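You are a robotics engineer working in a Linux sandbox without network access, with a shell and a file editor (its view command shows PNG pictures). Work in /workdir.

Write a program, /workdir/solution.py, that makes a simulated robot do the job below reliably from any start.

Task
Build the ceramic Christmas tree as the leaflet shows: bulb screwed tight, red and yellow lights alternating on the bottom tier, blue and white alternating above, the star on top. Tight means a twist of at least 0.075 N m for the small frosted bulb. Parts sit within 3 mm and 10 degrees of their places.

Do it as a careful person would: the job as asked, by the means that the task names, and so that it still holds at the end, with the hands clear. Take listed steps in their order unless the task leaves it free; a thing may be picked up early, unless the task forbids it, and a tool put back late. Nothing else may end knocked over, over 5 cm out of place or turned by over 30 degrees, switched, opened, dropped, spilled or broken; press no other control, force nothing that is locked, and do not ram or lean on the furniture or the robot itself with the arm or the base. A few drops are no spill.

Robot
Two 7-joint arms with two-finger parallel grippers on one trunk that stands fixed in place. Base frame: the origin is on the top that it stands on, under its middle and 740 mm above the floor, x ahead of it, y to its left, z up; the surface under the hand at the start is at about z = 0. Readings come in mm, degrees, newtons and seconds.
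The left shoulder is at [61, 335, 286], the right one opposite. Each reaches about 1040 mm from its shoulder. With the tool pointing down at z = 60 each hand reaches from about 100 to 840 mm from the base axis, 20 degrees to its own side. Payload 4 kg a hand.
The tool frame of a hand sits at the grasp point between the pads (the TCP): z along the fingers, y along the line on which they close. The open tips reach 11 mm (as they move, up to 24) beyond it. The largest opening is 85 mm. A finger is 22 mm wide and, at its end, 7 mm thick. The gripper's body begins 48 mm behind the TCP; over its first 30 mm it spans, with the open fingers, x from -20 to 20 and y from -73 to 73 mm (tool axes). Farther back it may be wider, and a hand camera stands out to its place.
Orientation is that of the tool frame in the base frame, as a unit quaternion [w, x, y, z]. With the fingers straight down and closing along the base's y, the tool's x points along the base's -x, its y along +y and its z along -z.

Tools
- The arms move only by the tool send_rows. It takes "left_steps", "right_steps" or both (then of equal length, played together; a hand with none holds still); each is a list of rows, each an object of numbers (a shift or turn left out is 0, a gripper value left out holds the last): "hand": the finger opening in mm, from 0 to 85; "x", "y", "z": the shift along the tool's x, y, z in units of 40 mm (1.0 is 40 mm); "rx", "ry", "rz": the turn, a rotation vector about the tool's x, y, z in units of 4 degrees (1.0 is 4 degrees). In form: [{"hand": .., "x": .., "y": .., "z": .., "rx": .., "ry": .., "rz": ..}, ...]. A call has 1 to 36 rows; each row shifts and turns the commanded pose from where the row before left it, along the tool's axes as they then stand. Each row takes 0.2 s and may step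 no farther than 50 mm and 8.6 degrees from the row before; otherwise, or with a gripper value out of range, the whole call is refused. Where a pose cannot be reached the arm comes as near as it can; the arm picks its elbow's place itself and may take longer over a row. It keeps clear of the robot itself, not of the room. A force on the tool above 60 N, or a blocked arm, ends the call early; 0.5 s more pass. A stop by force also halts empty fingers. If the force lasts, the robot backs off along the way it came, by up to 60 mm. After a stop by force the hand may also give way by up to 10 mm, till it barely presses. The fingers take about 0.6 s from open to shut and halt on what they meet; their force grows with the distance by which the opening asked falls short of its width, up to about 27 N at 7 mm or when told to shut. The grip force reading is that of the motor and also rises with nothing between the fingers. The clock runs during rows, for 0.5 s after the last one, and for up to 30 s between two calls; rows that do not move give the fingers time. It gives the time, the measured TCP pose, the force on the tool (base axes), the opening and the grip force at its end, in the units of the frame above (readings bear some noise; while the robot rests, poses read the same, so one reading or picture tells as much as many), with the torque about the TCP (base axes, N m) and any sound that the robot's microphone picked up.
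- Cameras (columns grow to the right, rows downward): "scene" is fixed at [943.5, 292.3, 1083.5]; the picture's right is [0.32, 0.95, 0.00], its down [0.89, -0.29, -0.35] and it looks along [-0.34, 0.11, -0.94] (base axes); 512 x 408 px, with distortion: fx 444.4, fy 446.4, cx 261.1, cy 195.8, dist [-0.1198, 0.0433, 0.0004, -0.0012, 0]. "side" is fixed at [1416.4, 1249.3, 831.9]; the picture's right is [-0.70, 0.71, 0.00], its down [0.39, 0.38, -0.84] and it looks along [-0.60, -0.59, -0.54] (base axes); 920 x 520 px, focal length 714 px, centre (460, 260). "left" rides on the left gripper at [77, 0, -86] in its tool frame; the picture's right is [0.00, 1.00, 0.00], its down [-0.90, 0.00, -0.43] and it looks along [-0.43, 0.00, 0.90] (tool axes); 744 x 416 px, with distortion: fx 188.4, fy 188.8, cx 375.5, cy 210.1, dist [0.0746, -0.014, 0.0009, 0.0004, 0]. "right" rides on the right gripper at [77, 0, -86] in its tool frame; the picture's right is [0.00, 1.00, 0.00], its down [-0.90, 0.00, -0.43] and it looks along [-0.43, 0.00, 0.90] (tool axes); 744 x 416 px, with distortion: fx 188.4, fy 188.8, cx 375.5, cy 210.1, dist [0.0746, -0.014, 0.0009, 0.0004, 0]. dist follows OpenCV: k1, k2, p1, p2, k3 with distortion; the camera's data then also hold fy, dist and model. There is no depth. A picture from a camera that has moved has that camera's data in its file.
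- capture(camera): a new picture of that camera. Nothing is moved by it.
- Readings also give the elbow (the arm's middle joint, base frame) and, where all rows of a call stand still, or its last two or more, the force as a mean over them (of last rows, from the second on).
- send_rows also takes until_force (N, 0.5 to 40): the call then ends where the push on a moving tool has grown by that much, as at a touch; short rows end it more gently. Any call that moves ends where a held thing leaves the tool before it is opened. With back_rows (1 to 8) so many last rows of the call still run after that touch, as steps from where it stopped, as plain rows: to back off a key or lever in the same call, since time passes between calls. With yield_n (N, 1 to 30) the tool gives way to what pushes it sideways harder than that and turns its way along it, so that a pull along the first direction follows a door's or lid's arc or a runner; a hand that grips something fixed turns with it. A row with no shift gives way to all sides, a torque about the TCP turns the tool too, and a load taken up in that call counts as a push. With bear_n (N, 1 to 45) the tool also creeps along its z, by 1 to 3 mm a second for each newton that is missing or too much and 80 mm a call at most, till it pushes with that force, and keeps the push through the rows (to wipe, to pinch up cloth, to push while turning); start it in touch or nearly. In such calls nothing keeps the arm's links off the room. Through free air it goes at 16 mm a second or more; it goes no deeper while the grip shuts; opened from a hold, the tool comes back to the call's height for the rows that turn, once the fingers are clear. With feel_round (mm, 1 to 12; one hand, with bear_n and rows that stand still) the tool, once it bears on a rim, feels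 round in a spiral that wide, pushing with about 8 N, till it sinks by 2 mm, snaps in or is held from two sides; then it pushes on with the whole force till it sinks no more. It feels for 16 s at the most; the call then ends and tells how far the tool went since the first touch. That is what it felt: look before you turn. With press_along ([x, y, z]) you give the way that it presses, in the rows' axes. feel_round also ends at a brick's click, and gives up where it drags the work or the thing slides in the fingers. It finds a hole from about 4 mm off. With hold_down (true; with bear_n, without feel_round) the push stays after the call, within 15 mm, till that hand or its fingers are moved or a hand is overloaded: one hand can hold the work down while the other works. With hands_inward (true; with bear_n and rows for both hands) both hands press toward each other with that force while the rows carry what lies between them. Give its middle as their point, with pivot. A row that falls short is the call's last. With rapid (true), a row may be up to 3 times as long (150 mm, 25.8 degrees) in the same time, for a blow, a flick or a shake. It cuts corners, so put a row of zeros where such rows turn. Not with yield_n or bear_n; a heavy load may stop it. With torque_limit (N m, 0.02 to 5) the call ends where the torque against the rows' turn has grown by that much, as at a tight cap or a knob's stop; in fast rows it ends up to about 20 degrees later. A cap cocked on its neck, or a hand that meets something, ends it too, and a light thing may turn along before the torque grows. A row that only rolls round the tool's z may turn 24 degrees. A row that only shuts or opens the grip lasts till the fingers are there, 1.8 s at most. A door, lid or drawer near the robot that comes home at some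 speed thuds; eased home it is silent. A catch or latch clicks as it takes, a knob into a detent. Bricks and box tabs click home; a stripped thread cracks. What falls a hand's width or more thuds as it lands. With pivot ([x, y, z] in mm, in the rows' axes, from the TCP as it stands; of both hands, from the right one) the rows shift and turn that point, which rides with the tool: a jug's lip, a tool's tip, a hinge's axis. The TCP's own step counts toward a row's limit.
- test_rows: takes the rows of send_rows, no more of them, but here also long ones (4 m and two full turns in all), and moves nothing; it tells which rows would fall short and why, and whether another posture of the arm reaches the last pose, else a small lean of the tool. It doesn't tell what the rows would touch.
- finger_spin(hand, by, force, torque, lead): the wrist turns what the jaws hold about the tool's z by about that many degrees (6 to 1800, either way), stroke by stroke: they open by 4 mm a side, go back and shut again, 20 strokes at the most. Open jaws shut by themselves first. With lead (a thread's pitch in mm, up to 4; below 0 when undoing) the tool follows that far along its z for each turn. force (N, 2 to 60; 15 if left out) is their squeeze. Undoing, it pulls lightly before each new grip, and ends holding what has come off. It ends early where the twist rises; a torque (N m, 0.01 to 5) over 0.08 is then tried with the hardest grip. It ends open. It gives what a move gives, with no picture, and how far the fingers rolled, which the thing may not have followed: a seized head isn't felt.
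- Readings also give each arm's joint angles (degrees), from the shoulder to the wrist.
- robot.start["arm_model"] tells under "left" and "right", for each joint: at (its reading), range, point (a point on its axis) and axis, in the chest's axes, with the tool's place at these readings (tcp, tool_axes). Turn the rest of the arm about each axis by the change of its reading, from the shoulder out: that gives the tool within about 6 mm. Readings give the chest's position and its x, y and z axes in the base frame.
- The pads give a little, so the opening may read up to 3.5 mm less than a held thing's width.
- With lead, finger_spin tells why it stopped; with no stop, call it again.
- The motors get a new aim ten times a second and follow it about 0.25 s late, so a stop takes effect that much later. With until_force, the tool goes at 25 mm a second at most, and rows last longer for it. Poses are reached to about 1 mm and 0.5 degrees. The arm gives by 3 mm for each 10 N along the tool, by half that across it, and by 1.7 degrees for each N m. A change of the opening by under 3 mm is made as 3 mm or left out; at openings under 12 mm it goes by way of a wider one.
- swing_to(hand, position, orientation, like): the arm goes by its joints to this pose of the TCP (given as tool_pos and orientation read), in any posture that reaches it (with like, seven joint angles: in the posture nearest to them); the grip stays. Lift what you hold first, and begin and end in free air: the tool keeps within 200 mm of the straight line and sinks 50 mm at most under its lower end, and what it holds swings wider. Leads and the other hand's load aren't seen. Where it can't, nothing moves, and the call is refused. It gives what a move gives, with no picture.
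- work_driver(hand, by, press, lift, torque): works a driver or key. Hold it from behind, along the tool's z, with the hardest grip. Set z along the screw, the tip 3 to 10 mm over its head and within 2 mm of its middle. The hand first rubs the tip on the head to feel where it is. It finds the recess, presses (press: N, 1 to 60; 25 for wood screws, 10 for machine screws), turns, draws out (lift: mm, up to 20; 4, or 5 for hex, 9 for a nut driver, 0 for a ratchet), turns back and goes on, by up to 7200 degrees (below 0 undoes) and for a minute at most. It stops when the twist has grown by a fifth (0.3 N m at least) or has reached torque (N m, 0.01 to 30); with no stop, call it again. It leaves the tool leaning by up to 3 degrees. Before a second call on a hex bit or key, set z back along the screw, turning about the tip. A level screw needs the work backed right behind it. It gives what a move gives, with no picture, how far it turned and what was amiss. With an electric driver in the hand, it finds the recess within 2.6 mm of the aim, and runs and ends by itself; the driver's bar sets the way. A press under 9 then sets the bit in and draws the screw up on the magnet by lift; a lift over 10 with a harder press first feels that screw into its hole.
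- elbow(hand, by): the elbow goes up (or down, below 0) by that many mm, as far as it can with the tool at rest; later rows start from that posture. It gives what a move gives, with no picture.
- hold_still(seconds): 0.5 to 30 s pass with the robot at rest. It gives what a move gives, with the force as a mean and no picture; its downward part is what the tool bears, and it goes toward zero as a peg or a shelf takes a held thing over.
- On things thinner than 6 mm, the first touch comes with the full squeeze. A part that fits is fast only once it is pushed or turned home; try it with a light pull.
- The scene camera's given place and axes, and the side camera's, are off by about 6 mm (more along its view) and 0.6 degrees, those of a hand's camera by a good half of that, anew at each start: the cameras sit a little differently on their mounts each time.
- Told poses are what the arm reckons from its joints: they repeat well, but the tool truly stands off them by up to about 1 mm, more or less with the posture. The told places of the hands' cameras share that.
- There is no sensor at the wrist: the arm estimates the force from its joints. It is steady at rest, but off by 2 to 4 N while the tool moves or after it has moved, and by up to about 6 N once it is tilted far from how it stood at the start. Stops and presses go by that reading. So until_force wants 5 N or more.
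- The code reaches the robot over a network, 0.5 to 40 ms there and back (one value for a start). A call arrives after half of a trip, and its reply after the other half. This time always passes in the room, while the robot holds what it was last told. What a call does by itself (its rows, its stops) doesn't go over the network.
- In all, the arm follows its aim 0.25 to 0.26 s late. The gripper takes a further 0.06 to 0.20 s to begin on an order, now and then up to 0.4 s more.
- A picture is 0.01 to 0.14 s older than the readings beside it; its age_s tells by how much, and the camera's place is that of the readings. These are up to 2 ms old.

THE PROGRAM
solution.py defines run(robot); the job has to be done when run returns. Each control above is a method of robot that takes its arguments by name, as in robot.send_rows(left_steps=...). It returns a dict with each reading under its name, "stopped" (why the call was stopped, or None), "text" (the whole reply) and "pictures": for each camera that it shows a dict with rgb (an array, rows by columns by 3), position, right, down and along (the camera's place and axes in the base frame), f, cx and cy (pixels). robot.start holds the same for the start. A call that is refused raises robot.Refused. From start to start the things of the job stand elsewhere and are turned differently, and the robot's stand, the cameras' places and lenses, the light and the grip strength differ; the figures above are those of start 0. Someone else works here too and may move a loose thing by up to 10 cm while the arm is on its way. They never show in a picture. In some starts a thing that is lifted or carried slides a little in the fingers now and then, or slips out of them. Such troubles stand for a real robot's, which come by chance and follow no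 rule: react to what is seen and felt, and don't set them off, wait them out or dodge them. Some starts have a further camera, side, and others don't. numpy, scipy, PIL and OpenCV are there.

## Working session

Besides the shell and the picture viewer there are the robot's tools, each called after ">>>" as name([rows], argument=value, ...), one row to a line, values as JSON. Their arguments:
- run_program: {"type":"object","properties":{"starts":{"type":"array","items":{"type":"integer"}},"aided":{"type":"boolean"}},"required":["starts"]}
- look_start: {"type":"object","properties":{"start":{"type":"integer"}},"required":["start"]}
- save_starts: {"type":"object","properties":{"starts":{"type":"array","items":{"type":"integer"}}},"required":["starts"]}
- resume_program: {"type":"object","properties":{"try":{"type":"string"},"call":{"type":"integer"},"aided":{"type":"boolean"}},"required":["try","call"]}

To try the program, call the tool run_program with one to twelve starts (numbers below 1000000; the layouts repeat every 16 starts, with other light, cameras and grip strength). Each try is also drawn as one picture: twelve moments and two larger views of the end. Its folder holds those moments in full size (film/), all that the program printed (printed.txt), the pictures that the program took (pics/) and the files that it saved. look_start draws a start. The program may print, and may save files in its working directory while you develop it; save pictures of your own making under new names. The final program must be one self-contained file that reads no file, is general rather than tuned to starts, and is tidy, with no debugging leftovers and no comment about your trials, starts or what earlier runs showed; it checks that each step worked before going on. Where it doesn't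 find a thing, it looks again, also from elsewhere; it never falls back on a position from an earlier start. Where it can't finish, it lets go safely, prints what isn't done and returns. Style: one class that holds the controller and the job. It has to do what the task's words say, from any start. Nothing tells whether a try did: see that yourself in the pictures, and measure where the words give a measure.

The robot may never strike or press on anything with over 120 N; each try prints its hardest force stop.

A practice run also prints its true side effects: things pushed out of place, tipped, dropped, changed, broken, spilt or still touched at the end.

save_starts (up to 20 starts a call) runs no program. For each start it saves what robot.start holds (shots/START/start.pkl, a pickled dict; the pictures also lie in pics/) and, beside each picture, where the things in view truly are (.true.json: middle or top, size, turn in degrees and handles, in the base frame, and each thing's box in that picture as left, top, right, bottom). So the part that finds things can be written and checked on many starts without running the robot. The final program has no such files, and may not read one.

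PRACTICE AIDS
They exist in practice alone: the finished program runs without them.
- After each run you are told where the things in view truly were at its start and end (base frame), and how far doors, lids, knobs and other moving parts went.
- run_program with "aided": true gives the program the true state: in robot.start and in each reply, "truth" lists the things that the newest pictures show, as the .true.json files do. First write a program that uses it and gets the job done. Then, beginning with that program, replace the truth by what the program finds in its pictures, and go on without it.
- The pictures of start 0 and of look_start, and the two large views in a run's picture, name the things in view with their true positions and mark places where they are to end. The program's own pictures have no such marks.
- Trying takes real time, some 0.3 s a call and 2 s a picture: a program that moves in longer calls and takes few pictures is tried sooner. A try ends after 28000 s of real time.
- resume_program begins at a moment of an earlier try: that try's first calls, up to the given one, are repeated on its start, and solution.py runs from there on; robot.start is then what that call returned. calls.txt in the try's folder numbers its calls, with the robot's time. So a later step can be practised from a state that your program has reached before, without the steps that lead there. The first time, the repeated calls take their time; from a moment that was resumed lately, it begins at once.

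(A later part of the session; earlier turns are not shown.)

>>> run_program(starts=[4,13,17,19,20,23,24,26,28,29,30,31], aided=true)

```text
start 4: the program ran to its end; ended at 702 s after 459 calls; force stops 0; side effects: none; picture: runs/020_start4/film.png
truly, at the start (base frame, mm): white tree base middle [550.0, 445.0, 23.0], turned 90.0 degrees; large tree tier middle [498.0, 63.0, 31.0], turned -95.0 degrees; red peg light middle [649.0, 529.0, 18.0], turned 45.0 degrees; yellow peg light middle [632.0, 460.0, 18.0], turned 43.0 degrees; red peg light middle [704.0, 600.0, 18.0], turned -60.0 degrees; yellow peg light middle [450.0, 425.0, 18.0], turned 107.0 degrees; red peg light middle [664.0, 809.0, 18.0], turned -135.0 degrees; yellow peg light middle [415.0, 591.0, 18.0], turned 10.0 degrees; medium tree tier middle [561.0, 250.0, 29.0], turned 18.0 degrees; blue peg light middle [706.0, 844.0, 18.0], turned 40.0 degrees; white peg light middle [560.0, 531.0, 18.0], turned 20.0 degrees; blue peg light middle [741.0, 414.0, 18.0], turned 34.0 degrees; white peg light middle [685.0, 548.0, 18.0], turned -159.0 degrees; blue peg light middle [458.0, 515.0, 18.0], turned 53.0 degrees; white peg light middle [724.0, 506.0, 18.0], turned 162.0 degrees; pointed tree top middle [429.0, 262.0, 31.0], turned -179.0 degrees
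truly, at the end (base frame, mm): white tree base middle [550.0, 445.0, 23.0], turned 86.0 degrees; large tree tier middle [549.0, 445.0, 63.0], turned -90.0 degrees; red peg light middle [610.0, 480.0, 60.0], turned 102.0 degrees; yellow peg light middle [549.0, 516.0, 60.0], turned 89.0 degrees; red peg light middle [549.0, 374.0, 60.0], turned -166.0 degrees; yellow peg light middle [611.0, 409.0, 60.0], turned -13.0 degrees; red peg light middle [488.0, 480.0, 60.0], turned -61.0 degrees; yellow peg light middle [487.0, 410.0, 60.0], turned 69.0 degrees; medium tree tier middle [551.0, 444.0, 107.0], turned 30.0 degrees; blue peg light middle [507.0, 470.0, 106.0], turned 148.0 degrees; white peg light middle [506.0, 419.0, 106.0], turned -76.0 degrees; blue peg light middle [594.0, 469.0, 106.0], turned 125.0 degrees; white peg light middle [594.0, 418.0, 106.0], turned -160.0 degrees; blue peg light middle [551.0, 393.0, 106.0], turned 8.0 degrees; white peg light middle [551.0, 495.0, 106.0], turned -77.0 degrees; pointed tree top middle [552.0, 444.0, 152.0], turned 180.0 degrees
The tree is built.

start 13: the program ran to its end; ended at 695 s after 449 calls; force stops 0; side effects: none; picture: runs/020_start13/film.png
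truly, at the start (base frame, mm): white tree base middle [522.0, 434.0, 23.0], turned -93.0 degrees; large tree tier middle [621.0, 85.0, 31.0], turned 86.0 degrees; red peg light middle [576.0, 831.0, 18.0], turned -79.0 degrees; yellow peg light middle [442.0, 577.0, 18.0], turned -121.0 degrees; red peg light middle [557.0, 537.0, 18.0], turned -4.0 degrees; yellow peg light middle [420.0, 643.0, 18.0], turned 110.0 degrees; red peg light middle [721.0, 465.0, 18.0], turned -8.0 degrees; yellow peg light middle [536.0, 584.0, 18.0], turned 79.0 degrees; medium tree tier middle [624.0, 267.0, 29.0], turned -26.0 degrees; blue peg light middle [708.0, 838.0, 18.0], turned 21.0 degrees; white peg light middle [705.0, 665.0, 18.0], turned 74.0 degrees; blue peg light middle [563.0, 755.0, 18.0], turned -78.0 degrees; white peg light middle [410.0, 545.0, 18.0], turned 126.0 degrees; blue peg light middle [652.0, 521.0, 18.0], turned -39.0 degrees; white peg light middle [687.0, 618.0, 6.0], turned 100.0 degrees; pointed tree top middle [472.0, 281.0, 31.0], turned -44.0 degrees
truly, at the end (base frame, mm): white tree base middle [522.0, 433.0, 23.0], turned -104.0 degrees; large tree tier middle [523.0, 434.0, 63.0], turned 89.0 degrees; red peg light middle [461.0, 399.0, 60.0], turned 40.0 degrees; yellow peg light middle [521.0, 363.0, 60.0], turned 178.0 degrees; red peg light middle [524.0, 505.0, 60.0], turned 25.0 degrees; yellow peg light middle [584.0, 469.0, 60.0], turned 170.0 degrees; red peg light middle [583.0, 398.0, 60.0], turned -112.0 degrees; yellow peg light middle [461.0, 470.0, 60.0], turned 135.0 degrees; medium tree tier middle [523.0, 433.0, 107.0], turned -31.0 degrees; blue peg light middle [478.0, 408.0, 106.0], turned -146.0 degrees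; white peg light middle [567.0, 458.0, 106.0], turned 44.0 degrees; blue peg light middle [567.0, 407.0, 106.0], turned -124.0 degrees; white peg light middle [522.0, 382.0, 106.0], turned -174.0 degrees; blue peg light middle [523.0, 484.0, 106.0], turned -72.0 degrees; white peg light middle [479.0, 459.0, 106.0], turned -174.0 degrees; pointed tree top middle [522.0, 434.0, 152.0], turned -61.0 degrees
Trouble: the top slipped out of the fingers.
The tree is built.

start 17: the program ran to its end; ended at 637 s after 421 calls; force stops 0; side effects: none; picture: runs/020_start17/film.png
truly, at the start (base frame, mm): white tree base middle [560.0, 461.0, 23.0], turned 96.0 degrees; large tree tier middle [617.0, 107.0, 31.0], turned -88.0 degrees; red peg light middle [465.0, 630.0, 18.0], turned 43.0 degrees; yellow peg light middle [538.0, 805.0, 18.0], turned 15.0 degrees; red peg light middle [650.0, 459.0, 18.0], turned -138.0 degrees; yellow peg light middle [395.0, 511.0, 18.0], turned -179.0 degrees; red peg light middle [574.0, 724.0, 18.0], turned 111.0 degrees; yellow peg light middle [558.0, 564.0, 18.0], turned 171.0 degrees; medium tree tier middle [623.0, 277.0, 29.0], turned 86.0 degrees; blue peg light middle [695.0, 860.0, 18.0], turned 11.0 degrees; white peg light middle [677.0, 549.0, 18.0], turned 69.0 degrees; blue peg light middle [687.0, 588.0, 18.0], turned 141.0 degrees; white peg light middle [693.0, 658.0, 18.0], turned -47.0 degrees; blue peg light middle [719.0, 433.0, 18.0], turned -52.0 degrees; white peg light middle [430.0, 566.0, 18.0], turned 29.0 degrees; pointed tree top middle [460.0, 226.0, 31.0], turned 20.0 degrees
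truly, at the end (base frame, mm): white tree base middle [560.0, 461.0, 23.0], turned 89.0 degrees; large tree tier middle [561.0, 460.0, 63.0], turned -90.0 degrees; red peg light middle [561.0, 531.0, 60.0], turned 44.0 degrees; yellow peg light middle [623.0, 496.0, 60.0], turned 74.0 degrees; red peg light middle [500.0, 424.0, 60.0], turned -77.0 degrees; yellow peg light middle [500.0, 496.0, 60.0], turned 166.0 degrees; red peg light middle [623.0, 425.0, 60.0], turned -83.0 degrees; yellow peg light middle [561.0, 390.0, 60.0], turned -148.0 degrees; medium tree tier middle [561.0, 460.0, 107.0], turned 94.0 degrees; blue peg light middle [695.0, 860.0, 18.0], turned 11.0 degrees; white peg light middle [604.0, 488.0, 106.0], turned 23.0 degrees; blue peg light middle [687.0, 588.0, 18.0], turned 141.0 degrees; white peg light middle [564.0, 409.0, 106.0], turned -133.0 degrees; blue peg light middle [719.0, 433.0, 18.0], turned -52.0 degrees; white peg light middle [504.0, 513.0, 6.0], turned 45.0 degrees; pointed tree top middle [460.0, 226.0, 31.0], turned 20.0 degrees
Trouble: the peg doesn't stand in its place.
Trouble: the peg offers no grip.
Trouble: the peg offers no grip.
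Trouble: the peg offers no grip.
Trouble: the peg offers no grip.
Trouble: the peg offers no grip.
Trouble: the peg offers no grip.
Trouble: the peg offers no grip.
Trouble: the peg offers no grip.
Not done: setting the white lights, setting the blue lights, setting on the top, setting on the star, checking the tree.

start 19: the program ran to its end; ended at 722 s after 462 calls; force stops 0; side effects: none; picture: runs/020_start19/film.png
truly, at the start (base frame, mm): white tree base middle [483.0, 439.0, 23.0], turned -87.0 degrees; large tree tier middle [566.0, 63.0, 31.0], turned 3.0 degrees; red peg light middle [677.0, 808.0, 18.0], turned 163.0 degrees; yellow peg light middle [626.0, 823.0, 18.0], turned 138.0 degrees; red peg light middle [648.0, 421.0, 18.0], turned 153.0 degrees; yellow peg light middle [667.0, 537.0, 18.0], turned 149.0 degrees; red peg light middle [727.0, 648.0, 6.0], turned -71.0 degrees; yellow peg light middle [583.0, 766.0, 18.0], turned -16.0 degrees; medium tree tier middle [634.0, 264.0, 29.0], turned 92.0 degrees; blue peg light middle [425.0, 526.0, 18.0], turned -41.0 degrees; white peg light middle [743.0, 824.0, 18.0], turned -9.0 degrees; blue peg light middle [591.0, 633.0, 18.0], turned 106.0 degrees; white peg light middle [587.0, 593.0, 18.0], turned -14.0 degrees; blue peg light middle [584.0, 733.0, 18.0], turned 159.0 degrees; white peg light middle [427.0, 717.0, 18.0], turned -68.0 degrees; pointed tree top middle [488.0, 296.0, 31.0], turned 89.0 degrees
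truly, at the end (base frame, mm): white tree base middle [483.0, 439.0, 23.0], turned -92.0 degrees; large tree tier middle [484.0, 440.0, 63.0], turned -30.0 degrees; red peg light middle [423.0, 475.0, 60.0], turned -106.0 degrees; yellow peg light middle [423.0, 405.0, 60.0], turned -86.0 degrees; red peg light middle [546.0, 475.0, 60.0], turned 153.0 degrees; yellow peg light middle [485.0, 511.0, 60.0], turned 133.0 degrees; red peg light middle [484.0, 369.0, 60.0], turned 40.0 degrees; yellow peg light middle [545.0, 405.0, 60.0], turned -46.0 degrees; medium tree tier middle [485.0, 439.0, 107.0], turned 90.0 degrees; blue peg light middle [529.0, 464.0, 106.0], turned -107.0 degrees; white peg light middle [529.0, 414.0, 106.0], turned -70.0 degrees; blue peg light middle [441.0, 465.0, 106.0], turned 91.0 degrees; white peg light middle [441.0, 414.0, 106.0], turned 16.0 degrees; blue peg light middle [484.0, 389.0, 106.0], turned -112.0 degrees; white peg light middle [485.0, 490.0, 106.0], turned -66.0 degrees; pointed tree top middle [486.0, 439.0, 152.0], turned 90.0 degrees
The tree is built.

start 20: the program ran to its end; ended at 1036 s after 750 calls; force stops 0; side effects: none; picture: runs/020_start20/film.png
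truly, at the start (base frame, mm): white tree base middle [550.0, 445.0, 23.0], turned 90.0 degrees; large tree tier middle [498.0, 63.0, 31.0], turned -95.0 degrees; red peg light middle [649.0, 529.0, 18.0], turned 45.0 degrees; yellow peg light middle [632.0, 460.0, 18.0], turned 43.0 degrees; red peg light middle [704.0, 600.0, 18.0], turned -60.0 degrees; yellow peg light middle [450.0, 425.0, 18.0], turned 107.0 degrees; red peg light middle [664.0, 809.0, 18.0], turned -135.0 degrees; yellow peg light middle [415.0, 591.0, 18.0], turned 10.0 degrees; medium tree tier middle [561.0, 250.0, 29.0], turned 18.0 degrees; blue peg light middle [706.0, 844.0, 18.0], turned 40.0 degrees; white peg light middle [560.0, 531.0, 18.0], turned 20.0 degrees; blue peg light middle [741.0, 414.0, 18.0], turned 34.0 degrees; white peg light middle [685.0, 548.0, 18.0], turned -159.0 degrees; blue peg light middle [458.0, 515.0, 18.0], turned 53.0 degrees; white peg light middle [724.0, 506.0, 18.0], turned 162.0 degrees; pointed tree top middle [429.0, 262.0, 31.0], turned -179.0 degrees
truly, at the end (base frame, mm): white tree base middle [550.0, 444.0, 23.0], turned 83.0 degrees; large tree tier middle [550.0, 444.0, 63.0], turned -89.0 degrees; red peg light middle [489.0, 407.0, 60.0], turned 46.0 degrees; yellow peg light middle [551.0, 372.0, 60.0], turned 1.0 degrees; red peg light middle [612.0, 410.0, 60.0], turned -103.0 degrees; yellow peg light middle [611.0, 480.0, 60.0], turned -164.0 degrees; red peg light middle [548.0, 514.0, 60.0], turned -121.0 degrees; yellow peg light middle [487.0, 477.0, 60.0], turned -19.0 degrees; medium tree tier middle [550.0, 442.0, 107.0], turned 31.0 degrees; blue peg light middle [506.0, 416.0, 106.0], turned -124.0 degrees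; white peg light middle [593.0, 468.0, 106.0], turned -37.0 degrees; blue peg light middle [549.0, 493.0, 106.0], turned 155.0 degrees; white peg light middle [505.0, 467.0, 106.0], turned -114.0 degrees; blue peg light middle [594.0, 417.0, 106.0], turned 71.0 degrees; white peg light middle [551.0, 391.0, 106.0], turned 103.0 degrees; pointed tree top middle [550.0, 442.0, 152.0], turned -179.0 degrees
Trouble: the star isn't where it was.
Trouble: a part is not to be seen.
Trouble: a part is not to be seen.
Trouble: a part is not to be seen.
Trouble: a part is not to be seen.
Trouble: a part is not to be seen.
Trouble: a part is not to be seen.
Trouble: a part is not to be seen.
Not done: setting on the star, checking the tree.

start 23: the program ran to its end; ended at 778 s after 511 calls; force stops 0; side effects: none; picture: runs/020_start23/film.png
truly, at the start (base frame, mm): white tree base middle [487.0, 419.0, 23.0], turned 98.0 degrees; large tree tier middle [607.0, 91.0, 31.0], turned 18.0 degrees; red peg light middle [714.0, 561.0, 6.0], turned 92.0 degrees; yellow peg light middle [539.0, 779.0, 18.0], turned -8.0 degrees; red peg light middle [733.0, 494.0, 18.0], turned 48.0 degrees; yellow peg light middle [639.0, 480.0, 18.0], turned -128.0 degrees; red peg light middle [524.0, 583.0, 18.0], turned -49.0 degrees; yellow peg light middle [568.0, 729.0, 18.0], turned -11.0 degrees; medium tree tier middle [629.0, 286.0, 29.0], turned 86.0 degrees; blue peg light middle [615.0, 816.0, 18.0], turned 21.0 degrees; white peg light middle [441.0, 632.0, 18.0], turned -92.0 degrees; blue peg light middle [498.0, 788.0, 18.0], turned 91.0 degrees; white peg light middle [465.0, 634.0, 18.0], turned -1.0 degrees; blue peg light middle [715.0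, 783.0, 18.0], turned 65.0 degrees; white peg light middle [640.0, 534.0, 18.0], turned -90.0 degrees; pointed tree top middle [486.0, 287.0, 31.0], turned -102.0 degrees
truly, at the end (base frame, mm): white tree base middle [487.0, 419.0, 23.0], turned 94.0 degrees; large tree tier middle [487.0, 419.0, 63.0], turned 16.0 degrees; red peg light middle [418.0, 400.0, 60.0], turned -158.0 degrees; yellow peg light middle [556.0, 439.0, 60.0], turned -38.0 degrees; red peg light middle [504.0, 488.0, 60.0], turned 169.0 degrees; yellow peg light middle [436.0, 469.0, 60.0], turned -68.0 degrees; red peg light middle [538.0, 370.0, 60.0], turned -5.0 degrees; yellow peg light middle [469.0, 351.0, 60.0], turned -158.0 degrees; medium tree tier middle [487.0, 419.0, 107.0], turned 76.0 degrees; blue peg light middle [500.0, 468.0, 106.0], turned 48.0 degrees; white peg light middle [475.0, 370.0, 106.0], turned -138.0 degrees; blue peg light middle [524.0, 383.0, 106.0], turned 105.0 degrees; white peg light middle [451.0, 455.0, 106.0], turned -45.0 degrees; blue peg light middle [438.0, 405.0, 106.0], turned -115.0 degrees; white peg light middle [536.0, 433.0, 106.0], turned -75.0 degrees; pointed tree top middle [487.0, 419.0, 152.0], turned -104.0 degrees
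Trouble: the hand didn't get to its place (stopped in row 11 (left hand): the arm was blocked (upper arm on something outside); the commanded pose is now the measured one).
Trouble: the hand didn't get to its place (stopped in row 3 (left hand): the arm was blocked (upper arm on something outside); the commanded pose is now the measured one).
Trouble: the hand didn't get to its place (stopped in row 3 (left hand): the arm was blocked (upper arm on something outside); the commanded pose is now the measured one).
Trouble: the peg isn't where it was.
The tree is built.

start 24: the program ran to its end; ended at 751 s after 478 calls; force stops 0; side effects: none; picture: runs/020_start24/film.png
truly, at the start (base frame, mm): white tree base middle [568.0, 443.0, 23.0], turned 78.0 degrees; large tree tier middle [542.0, 72.0, 31.0], turned 88.0 degrees; red peg light middle [463.0, 512.0, 18.0], turned -75.0 degrees; yellow peg light middle [450.0, 621.0, 18.0], turned 116.0 degrees; red peg light middle [570.0, 585.0, 18.0], turned 128.0 degrees; yellow peg light middle [694.0, 517.0, 18.0], turned -22.0 degrees; red peg light middle [722.0, 714.0, 18.0], turned 68.0 degrees; yellow peg light middle [743.0, 549.0, 18.0], turned -92.0 degrees; medium tree tier middle [636.0, 255.0, 29.0], turned -37.0 degrees; blue peg light middle [463.0, 704.0, 18.0], turned -38.0 degrees; white peg light middle [543.0, 775.0, 18.0], turned 19.0 degrees; blue peg light middle [606.0, 840.0, 18.0], turned 100.0 degrees; white peg light middle [608.0, 545.0, 18.0], turned -4.0 degrees; blue peg light middle [728.0, 652.0, 18.0], turned 121.0 degrees; white peg light middle [635.0, 810.0, 18.0], turned 151.0 degrees; pointed tree top middle [489.0, 291.0, 31.0], turned 89.0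 degrees
truly, at the end (base frame, mm): white tree base middle [566.0, 443.0, 23.0], turned 69.0 degrees; large tree tier middle [566.0, 443.0, 63.0], turned 89.0 degrees; red peg light middle [566.0, 372.0, 60.0], turned -17.0 degrees; yellow peg light middle [628.0, 407.0, 60.0], turned 175.0 degrees; red peg light middle [505.0, 480.0, 60.0], turned 143.0 degrees; yellow peg light middle [567.0, 514.0, 60.0], turned -7.0 degrees; red peg light middle [628.0, 478.0, 60.0], turned 67.0 degrees; yellow peg light middle [505.0, 409.0, 60.0], turned 81.0 degrees; medium tree tier middle [568.0, 443.0, 107.0], turned -31.0 degrees; blue peg light middle [612.0, 468.0, 106.0], turned 52.0 degrees; white peg light middle [568.0, 494.0, 106.0], turned 49.0 degrees; blue peg light middle [524.0, 469.0, 106.0], turned -141.0 degrees; white peg light middle [523.0, 418.0, 106.0], turned -21.0 degrees; blue peg light middle [567.0, 392.0, 106.0], turned 46.0 degrees; white peg light middle [611.0, 417.0, 106.0], turned 169.0 degrees; pointed tree top middle [569.0, 443.0, 152.0], turned 89.0 degrees
Trouble: the peg doesn't stand in its place.
The tree is built.

start 26: the program ran to its end; ended at 694 s after 437 calls; force stops 0; side effects: none; picture: runs/020_start26/film.png
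truly, at the start (base frame, mm): white tree base middle [561.0, 436.0, 23.0], turned 83.0 degrees; large tree tier middle [596.0, 78.0, 31.0], turned -173.0 degrees; red peg light middle [510.0, 794.0, 18.0], turned 17.0 degrees; yellow peg light middle [584.0, 522.0, 18.0], turned 32.0 degrees; red peg light middle [705.0, 663.0, 18.0], turned -125.0 degrees; yellow peg light middle [614.0, 843.0, 18.0], turned -56.0 degrees; red peg light middle [692.0, 471.0, 18.0], turned 0.0 degrees; yellow peg light middle [573.0, 765.0, 18.0], turned 118.0 degrees; medium tree tier middle [609.0, 249.0, 29.0], turned -8.0 degrees; blue peg light middle [728.0, 694.0, 18.0], turned 118.0 degrees; white peg light middle [439.0, 706.0, 18.0], turned 13.0 degrees; blue peg light middle [629.0, 805.0, 18.0], turned -176.0 degrees; white peg light middle [427.0, 612.0, 18.0], turned -144.0 degrees; blue peg light middle [472.0, 586.0, 18.0], turned 76.0 degrees; white peg light middle [466.0, 759.0, 18.0], turned 71.0 degrees; pointed tree top middle [450.0, 242.0, 31.0], turned -130.0 degrees
truly, at the end (base frame, mm): white tree base middle [561.0, 437.0, 23.0], turned 50.0 degrees; large tree tier middle [561.0, 437.0, 63.0], turned -165.0 degrees; red peg light middle [492.0, 420.0, 60.0], turned 77.0 degrees; yellow peg light middle [542.0, 369.0, 60.0], turned -7.0 degrees; red peg light middle [611.0, 386.0, 60.0], turned 174.0 degrees; yellow peg light middle [511.0, 488.0, 60.0], turned 63.0 degrees; red peg light middle [580.0, 506.0, 60.0], turned 0.0 degrees; yellow peg light middle [630.0, 455.0, 60.0], turned 148.0 degrees; medium tree tier middle [561.0, 438.0, 107.0], turned 15.0 degrees; blue peg light middle [597.0, 402.0, 106.0], turned 74.0 degrees; white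 peg light middle [610.0, 451.0, 106.0], turned -106.0 degrees; blue peg light middle [511.0, 425.0, 106.0], turned -71.0 degrees; white peg light middle [525.0, 474.0, 106.0], turned -108.0 degrees; blue peg light middle [574.0, 488.0, 106.0], turned 76.0 degrees; white peg light middle [547.0, 389.0, 106.0], turned -65.0 degrees; pointed tree top middle [560.0, 439.0, 152.0], turned -135.0 degrees
The tree is built.

start 28: the program ran to its end; ended at 632 s after 395 calls; force stops 0; side effects: none; picture: runs/020_start28/film.png
truly, at the start (base frame, mm): white tree base middle [519.0, 465.0, 23.0], turned -92.0 degrees; large tree tier middle [596.0, 77.0, 31.0], turned 175.0 degrees; red peg light middle [711.0, 835.0, 18.0], turned -1.0 degrees; yellow peg light middle [676.0, 401.0, 18.0], turned -76.0 degrees; red peg light middle [456.0, 714.0, 18.0], turned 18.0 degrees; yellow peg light middle [726.0, 514.0, 18.0], turned 92.0 degrees; red peg light middle [703.0, 550.0, 18.0], turned 2.0 degrees; yellow peg light middle [670.0, 549.0, 18.0], turned -59.0 degrees; medium tree tier middle [575.0, 283.0, 29.0], turned 178.0 degrees; blue peg light middle [461.0, 635.0, 18.0], turned -40.0 degrees; white peg light middle [681.0, 470.0, 18.0], turned -79.0 degrees; blue peg light middle [442.0, 678.0, 18.0], turned -19.0 degrees; white peg light middle [546.0, 581.0, 18.0], turned 61.0 degrees; blue peg light middle [723.0, 760.0, 18.0], turned -63.0 degrees; white peg light middle [552.0, 819.0, 18.0], turned 175.0 degrees; pointed tree top middle [455.0, 236.0, 31.0], turned -93.0 degrees
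truly, at the end (base frame, mm): white tree base middle [520.0, 465.0, 23.0], turned -98.0 degrees; large tree tier middle [519.0, 464.0, 63.0], turned -179.0 degrees; red peg light middle [447.0, 463.0, 60.0], turned 119.0 degrees; yellow peg light middle [482.0, 525.0, 60.0], turned -46.0 degrees; red peg light middle [555.0, 404.0, 60.0], turned -100.0 degrees; yellow peg light middle [484.0, 402.0, 60.0], turned -102.0 degrees; red peg light middle [553.0, 526.0, 60.0], turned -29.0 degrees; yellow peg light middle [590.0, 465.0, 60.0], turned -13.0 degrees; medium tree tier middle [518.0, 465.0, 107.0], turned -180.0 degrees; blue peg light middle [543.0, 510.0, 106.0], turned -70.0 degrees; white peg light middle [492.0, 509.0, 106.0], turned 73.0 degrees; blue peg light middle [543.0, 421.0, 106.0], turned -168.0 degrees; white peg light middle [568.0, 466.0, 106.0], turned 121.0 degrees; blue peg light middle [466.0, 465.0, 106.0], turned 57.0 degrees; white peg light middle [492.0, 421.0, 106.0], turned 70.0 degrees; pointed tree top middle [517.0, 466.0, 152.0], turned -90.0 degrees
The tree is built.

start 29: the program ran to its end; ended at 700 s after 445 calls; force stops 0; side effects: none; picture: runs/020_start29/film.png
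truly, at the start (base frame, mm): white tree base middle [522.0, 434.0, 23.0], turned -93.0 degrees; large tree tier middle [621.0, 85.0, 31.0], turned 86.0 degrees; red peg light middle [576.0, 831.0, 18.0], turned -79.0 degrees; yellow peg light middle [442.0, 577.0, 18.0], turned -121.0 degrees; red peg light middle [557.0, 537.0, 18.0], turned -4.0 degrees; yellow peg light middle [420.0, 643.0, 18.0], turned 110.0 degrees; red peg light middle [721.0, 465.0, 18.0], turned -8.0 degrees; yellow peg light middle [536.0, 584.0, 18.0], turned 79.0 degrees; medium tree tier middle [624.0, 267.0, 29.0], turned -26.0 degrees; blue peg light middle [708.0, 838.0, 18.0], turned 21.0 degrees; white peg light middle [705.0, 665.0, 18.0], turned 74.0 degrees; blue peg light middle [563.0, 755.0, 18.0], turned -78.0 degrees; white peg light middle [410.0, 545.0, 18.0], turned 126.0 degrees; blue peg light middle [652.0, 521.0, 18.0], turned -39.0 degrees; white peg light middle [687.0, 618.0, 6.0], turned 100.0 degrees; pointed tree top middle [472.0, 281.0, 31.0], turned -44.0 degrees
truly, at the end (base frame, mm): white tree base middle [523.0, 434.0, 23.0], turned -106.0 degrees; large tree tier middle [522.0, 434.0, 63.0], turned 91.0 degrees; red peg light middle [584.0, 400.0, 60.0], turned 176.0 degrees; yellow peg light middle [524.0, 363.0, 60.0], turned -1.0 degrees; red peg light middle [462.0, 397.0, 60.0], turned -33.0 degrees; yellow peg light middle [583.0, 470.0, 60.0], turned 110.0 degrees; red peg light middle [521.0, 505.0, 60.0], turned 56.0 degrees; yellow peg light middle [460.0, 468.0, 60.0], turned 141.0 degrees; medium tree tier middle [523.0, 435.0, 107.0], turned -30.0 degrees; blue peg light middle [479.0, 410.0, 106.0], turned -145.0 degrees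; white peg light middle [523.0, 383.0, 106.0], turned 11.0 degrees; blue peg light middle [567.0, 409.0, 106.0], turned -125.0 degrees; white peg light middle [480.0, 461.0, 106.0], turned 96.0 degrees; blue peg light middle [524.0, 486.0, 106.0], turned -27.0 degrees; white peg light middle [568.0, 460.0, 106.0], turned 113.0 degrees; pointed tree top middle [525.0, 435.0, 152.0], turned -30.0 degrees
The tree is built.

start 30: the program ran to its end; ended at 745 s after 472 calls; force stops 0; side effects: none; picture: runs/020_start30/film.png
truly, at the start (base frame, mm): white tree base middle [479.0, 448.0, 23.0], turned -69.0 degrees; large tree tier middle [536.0, 98.0, 31.0], turned -6.0 degrees; red peg light middle [715.0, 612.0, 18.0], turned -103.0 degrees; yellow peg light middle [735.0, 337.0, 18.0], turned -93.0 degrees; red peg light middle [482.0, 758.0, 18.0], turned -57.0 degrees; yellow peg light middle [458.0, 721.0, 18.0], turned -131.0 degrees; red peg light middle [644.0, 516.0, 18.0], turned -101.0 degrees; yellow peg light middle [692.0, 496.0, 18.0], turned 161.0 degrees; medium tree tier middle [626.0, 288.0, 29.0], turned 93.0 degrees; blue peg light middle [550.0, 756.0, 18.0], turned -112.0 degrees; white peg light middle [672.0, 540.0, 6.0], turned -1.0 degrees; blue peg light middle [579.0, 785.0, 6.0], turned -91.0 degrees; white peg light middle [410.0, 598.0, 18.0], turned 39.0 degrees; blue peg light middle [681.0, 829.0, 18.0], turned -50.0 degrees; white peg light middle [589.0, 540.0, 18.0], turned -160.0 degrees; pointed tree top middle [455.0, 256.0, 31.0], turned 94.0 degrees
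truly, at the end (base frame, mm): white tree base middle [479.0, 449.0, 23.0], turned -73.0 degrees; large tree tier middle [480.0, 449.0, 63.0], turned 16.0 degrees; red peg light middle [497.0, 518.0, 60.0], turned -12.0 degrees; yellow peg light middle [548.0, 469.0, 60.0], turned -2.0 degrees; red peg light middle [411.0, 429.0, 60.0], turned -131.0 degrees; yellow peg light middle [429.0, 499.0, 60.0], turned 171.0 degrees; red peg light middle [531.0, 400.0, 60.0], turned -100.0 degrees; yellow peg light middle [463.0, 381.0, 60.0], turned 146.0 degrees; medium tree tier middle [480.0, 448.0, 107.0], turned 76.0 degrees; blue peg light middle [517.0, 412.0, 106.0], turned -113.0 degrees; white peg light middle [467.0, 398.0, 106.0], turned -159.0 degrees; blue peg light middle [431.0, 434.0, 106.0], turned -133.0 degrees; white peg light middle [444.0, 483.0, 106.0], turned -20.0 degrees; blue peg light middle [493.0, 497.0, 106.0], turned -1.0 degrees; white peg light middle [529.0, 462.0, 106.0], turned -55.0 degrees; pointed tree top middle [480.0, 448.0, 152.0], turned 106.0 degrees
The tree is built.

start 31: the program ran to its end; ended at 686 s after 434 calls; force stops 0; side effects: none; picture: runs/020_start31/film.png
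truly, at the start (base frame, mm): white tree base middle [517.0, 467.0, 23.0], turned -90.0 degrees; large tree tier middle [542.0, 97.0, 31.0], turned 145.0 degrees; red peg light middle [541.0, 582.0, 18.0], turned 56.0 degrees; yellow peg light middle [691.0, 508.0, 18.0], turned 150.0 degrees; red peg light middle [431.0, 593.0, 18.0], turned -171.0 degrees; yellow peg light middle [658.0, 835.0, 18.0], turned -22.0 degrees; red peg light middle [481.0, 735.0, 18.0], turned -164.0 degrees; yellow peg light middle [679.0, 473.0, 18.0], turned -88.0 degrees; medium tree tier middle [643.0, 322.0, 29.0], turned 104.0 degrees; blue peg light middle [738.0, 657.0, 18.0], turned -144.0 degrees; white peg light middle [397.0, 511.0, 18.0], turned -101.0 degrees; blue peg light middle [542.0, 839.0, 18.0], turned -101.0 degrees; white peg light middle [581.0, 698.0, 18.0], turned 159.0 degrees; blue peg light middle [624.0, 529.0, 18.0], turned -110.0 degrees; white peg light middle [569.0, 790.0, 18.0], turned 178.0 degrees; pointed tree top middle [457.0, 336.0, 31.0], turned -174.0 degrees
truly, at the end (base frame, mm): white tree base middle [513.0, 464.0, 23.0], turned -101.0 degrees; large tree tier middle [513.0, 464.0, 63.0], turned 150.0 degrees; red peg light middle [514.0, 535.0, 60.0], turned 55.0 degrees; yellow peg light middle [575.0, 499.0, 60.0], turned -150.0 degrees; red peg light middle [575.0, 428.0, 60.0], turned -105.0 degrees; yellow peg light middle [513.0, 393.0, 60.0], turned -143.0 degrees; red peg light middle [452.0, 429.0, 60.0], turned -106.0 degrees; yellow peg light middle [453.0, 500.0, 60.0], turned -59.0 degrees; medium tree tier middle [514.0, 464.0, 107.0], turned 88.0 degrees; blue peg light middle [557.0, 437.0, 106.0], turned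 125.0 degrees; white peg light middle [512.0, 414.0, 106.0], turned 152.0 degrees; blue peg light middle [469.0, 441.0, 106.0], turned 1.0 degrees; white peg light middle [560.0, 488.0, 106.0], turned -175.0 degrees; blue peg light middle [517.0, 515.0, 106.0], turned -173.0 degrees; white peg light middle [472.0, 492.0, 106.0], turned -63.0 degrees; pointed tree top middle [515.0, 465.0, 152.0], turned 178.0 degrees
The tree is built.
```

```bash
cd /workdir; ls; ls src dev runs | head -120; wc -l src/*.py
```

```text
__pycache__
data
dev
pics
runs
shots
solution.py
src
start0
v
dev:
ba1.py
base.py
cam.py
debug.py
e1.py
e2.py
e3.py
e4.py
e5.py
e6.py
e7.py
e8.py
e9.py
ed.py
g1.py
g2.py
g3.py
g4.py
g5.py
g6.py
mk.sh
off.py
show.py
sol_014.py
src_014
src_018
t1.py
t2.py
t3.py
t4.py
t5.py
t6.py
t7.py
t8.py
t9.py
u1.py
u2.py
w1.py
w10.py
w11.py
w12.py
w13.py
w14.py
w2.py
w3.py
w4.py
w5.py
w6.py
w7.py
w8.py
w9.py
x_hand.py

runs:
002_start14
003_start0
004_start0
005_start0
006_start0
007_start0
008_start0
009_start0
010_start0
011_start1
011_start2
011_start3
011_start4
011_start5
011_start6
011_start7
011_start8
012_start0
012_start10
012_start11
012_start12
012_start13
012_start14
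012_start15
012_start9
013_start0
013_start5
014_start1
014_start11
014_start13
014_start14
014_start15
014_start2
014_start3
014_start4
014_start6
014_start7
015_start0
016_start11
017_start13
018_start1
018_start10
018_start12
018_start13
018_start14
018_start3
018_start4
018_start7
018_start8
018_start9
019_start1
019_start10
019_start13
019_start16
019_start18
019_start21
019_start22
019_start27
019_start31
019_start4
019_start7
019_start9
020_start13
020_start17
020_start19
  133 src/a_head.py
  321 src/b_vision.py
   53 src/c_hand.py
  227 src/d_find.py
  229 src/e_move.py
  128 src/f_plan.py
  143 src/g_hand.py
  174 src/h_job.py
    4 src/z_run.py
 1412 total
```

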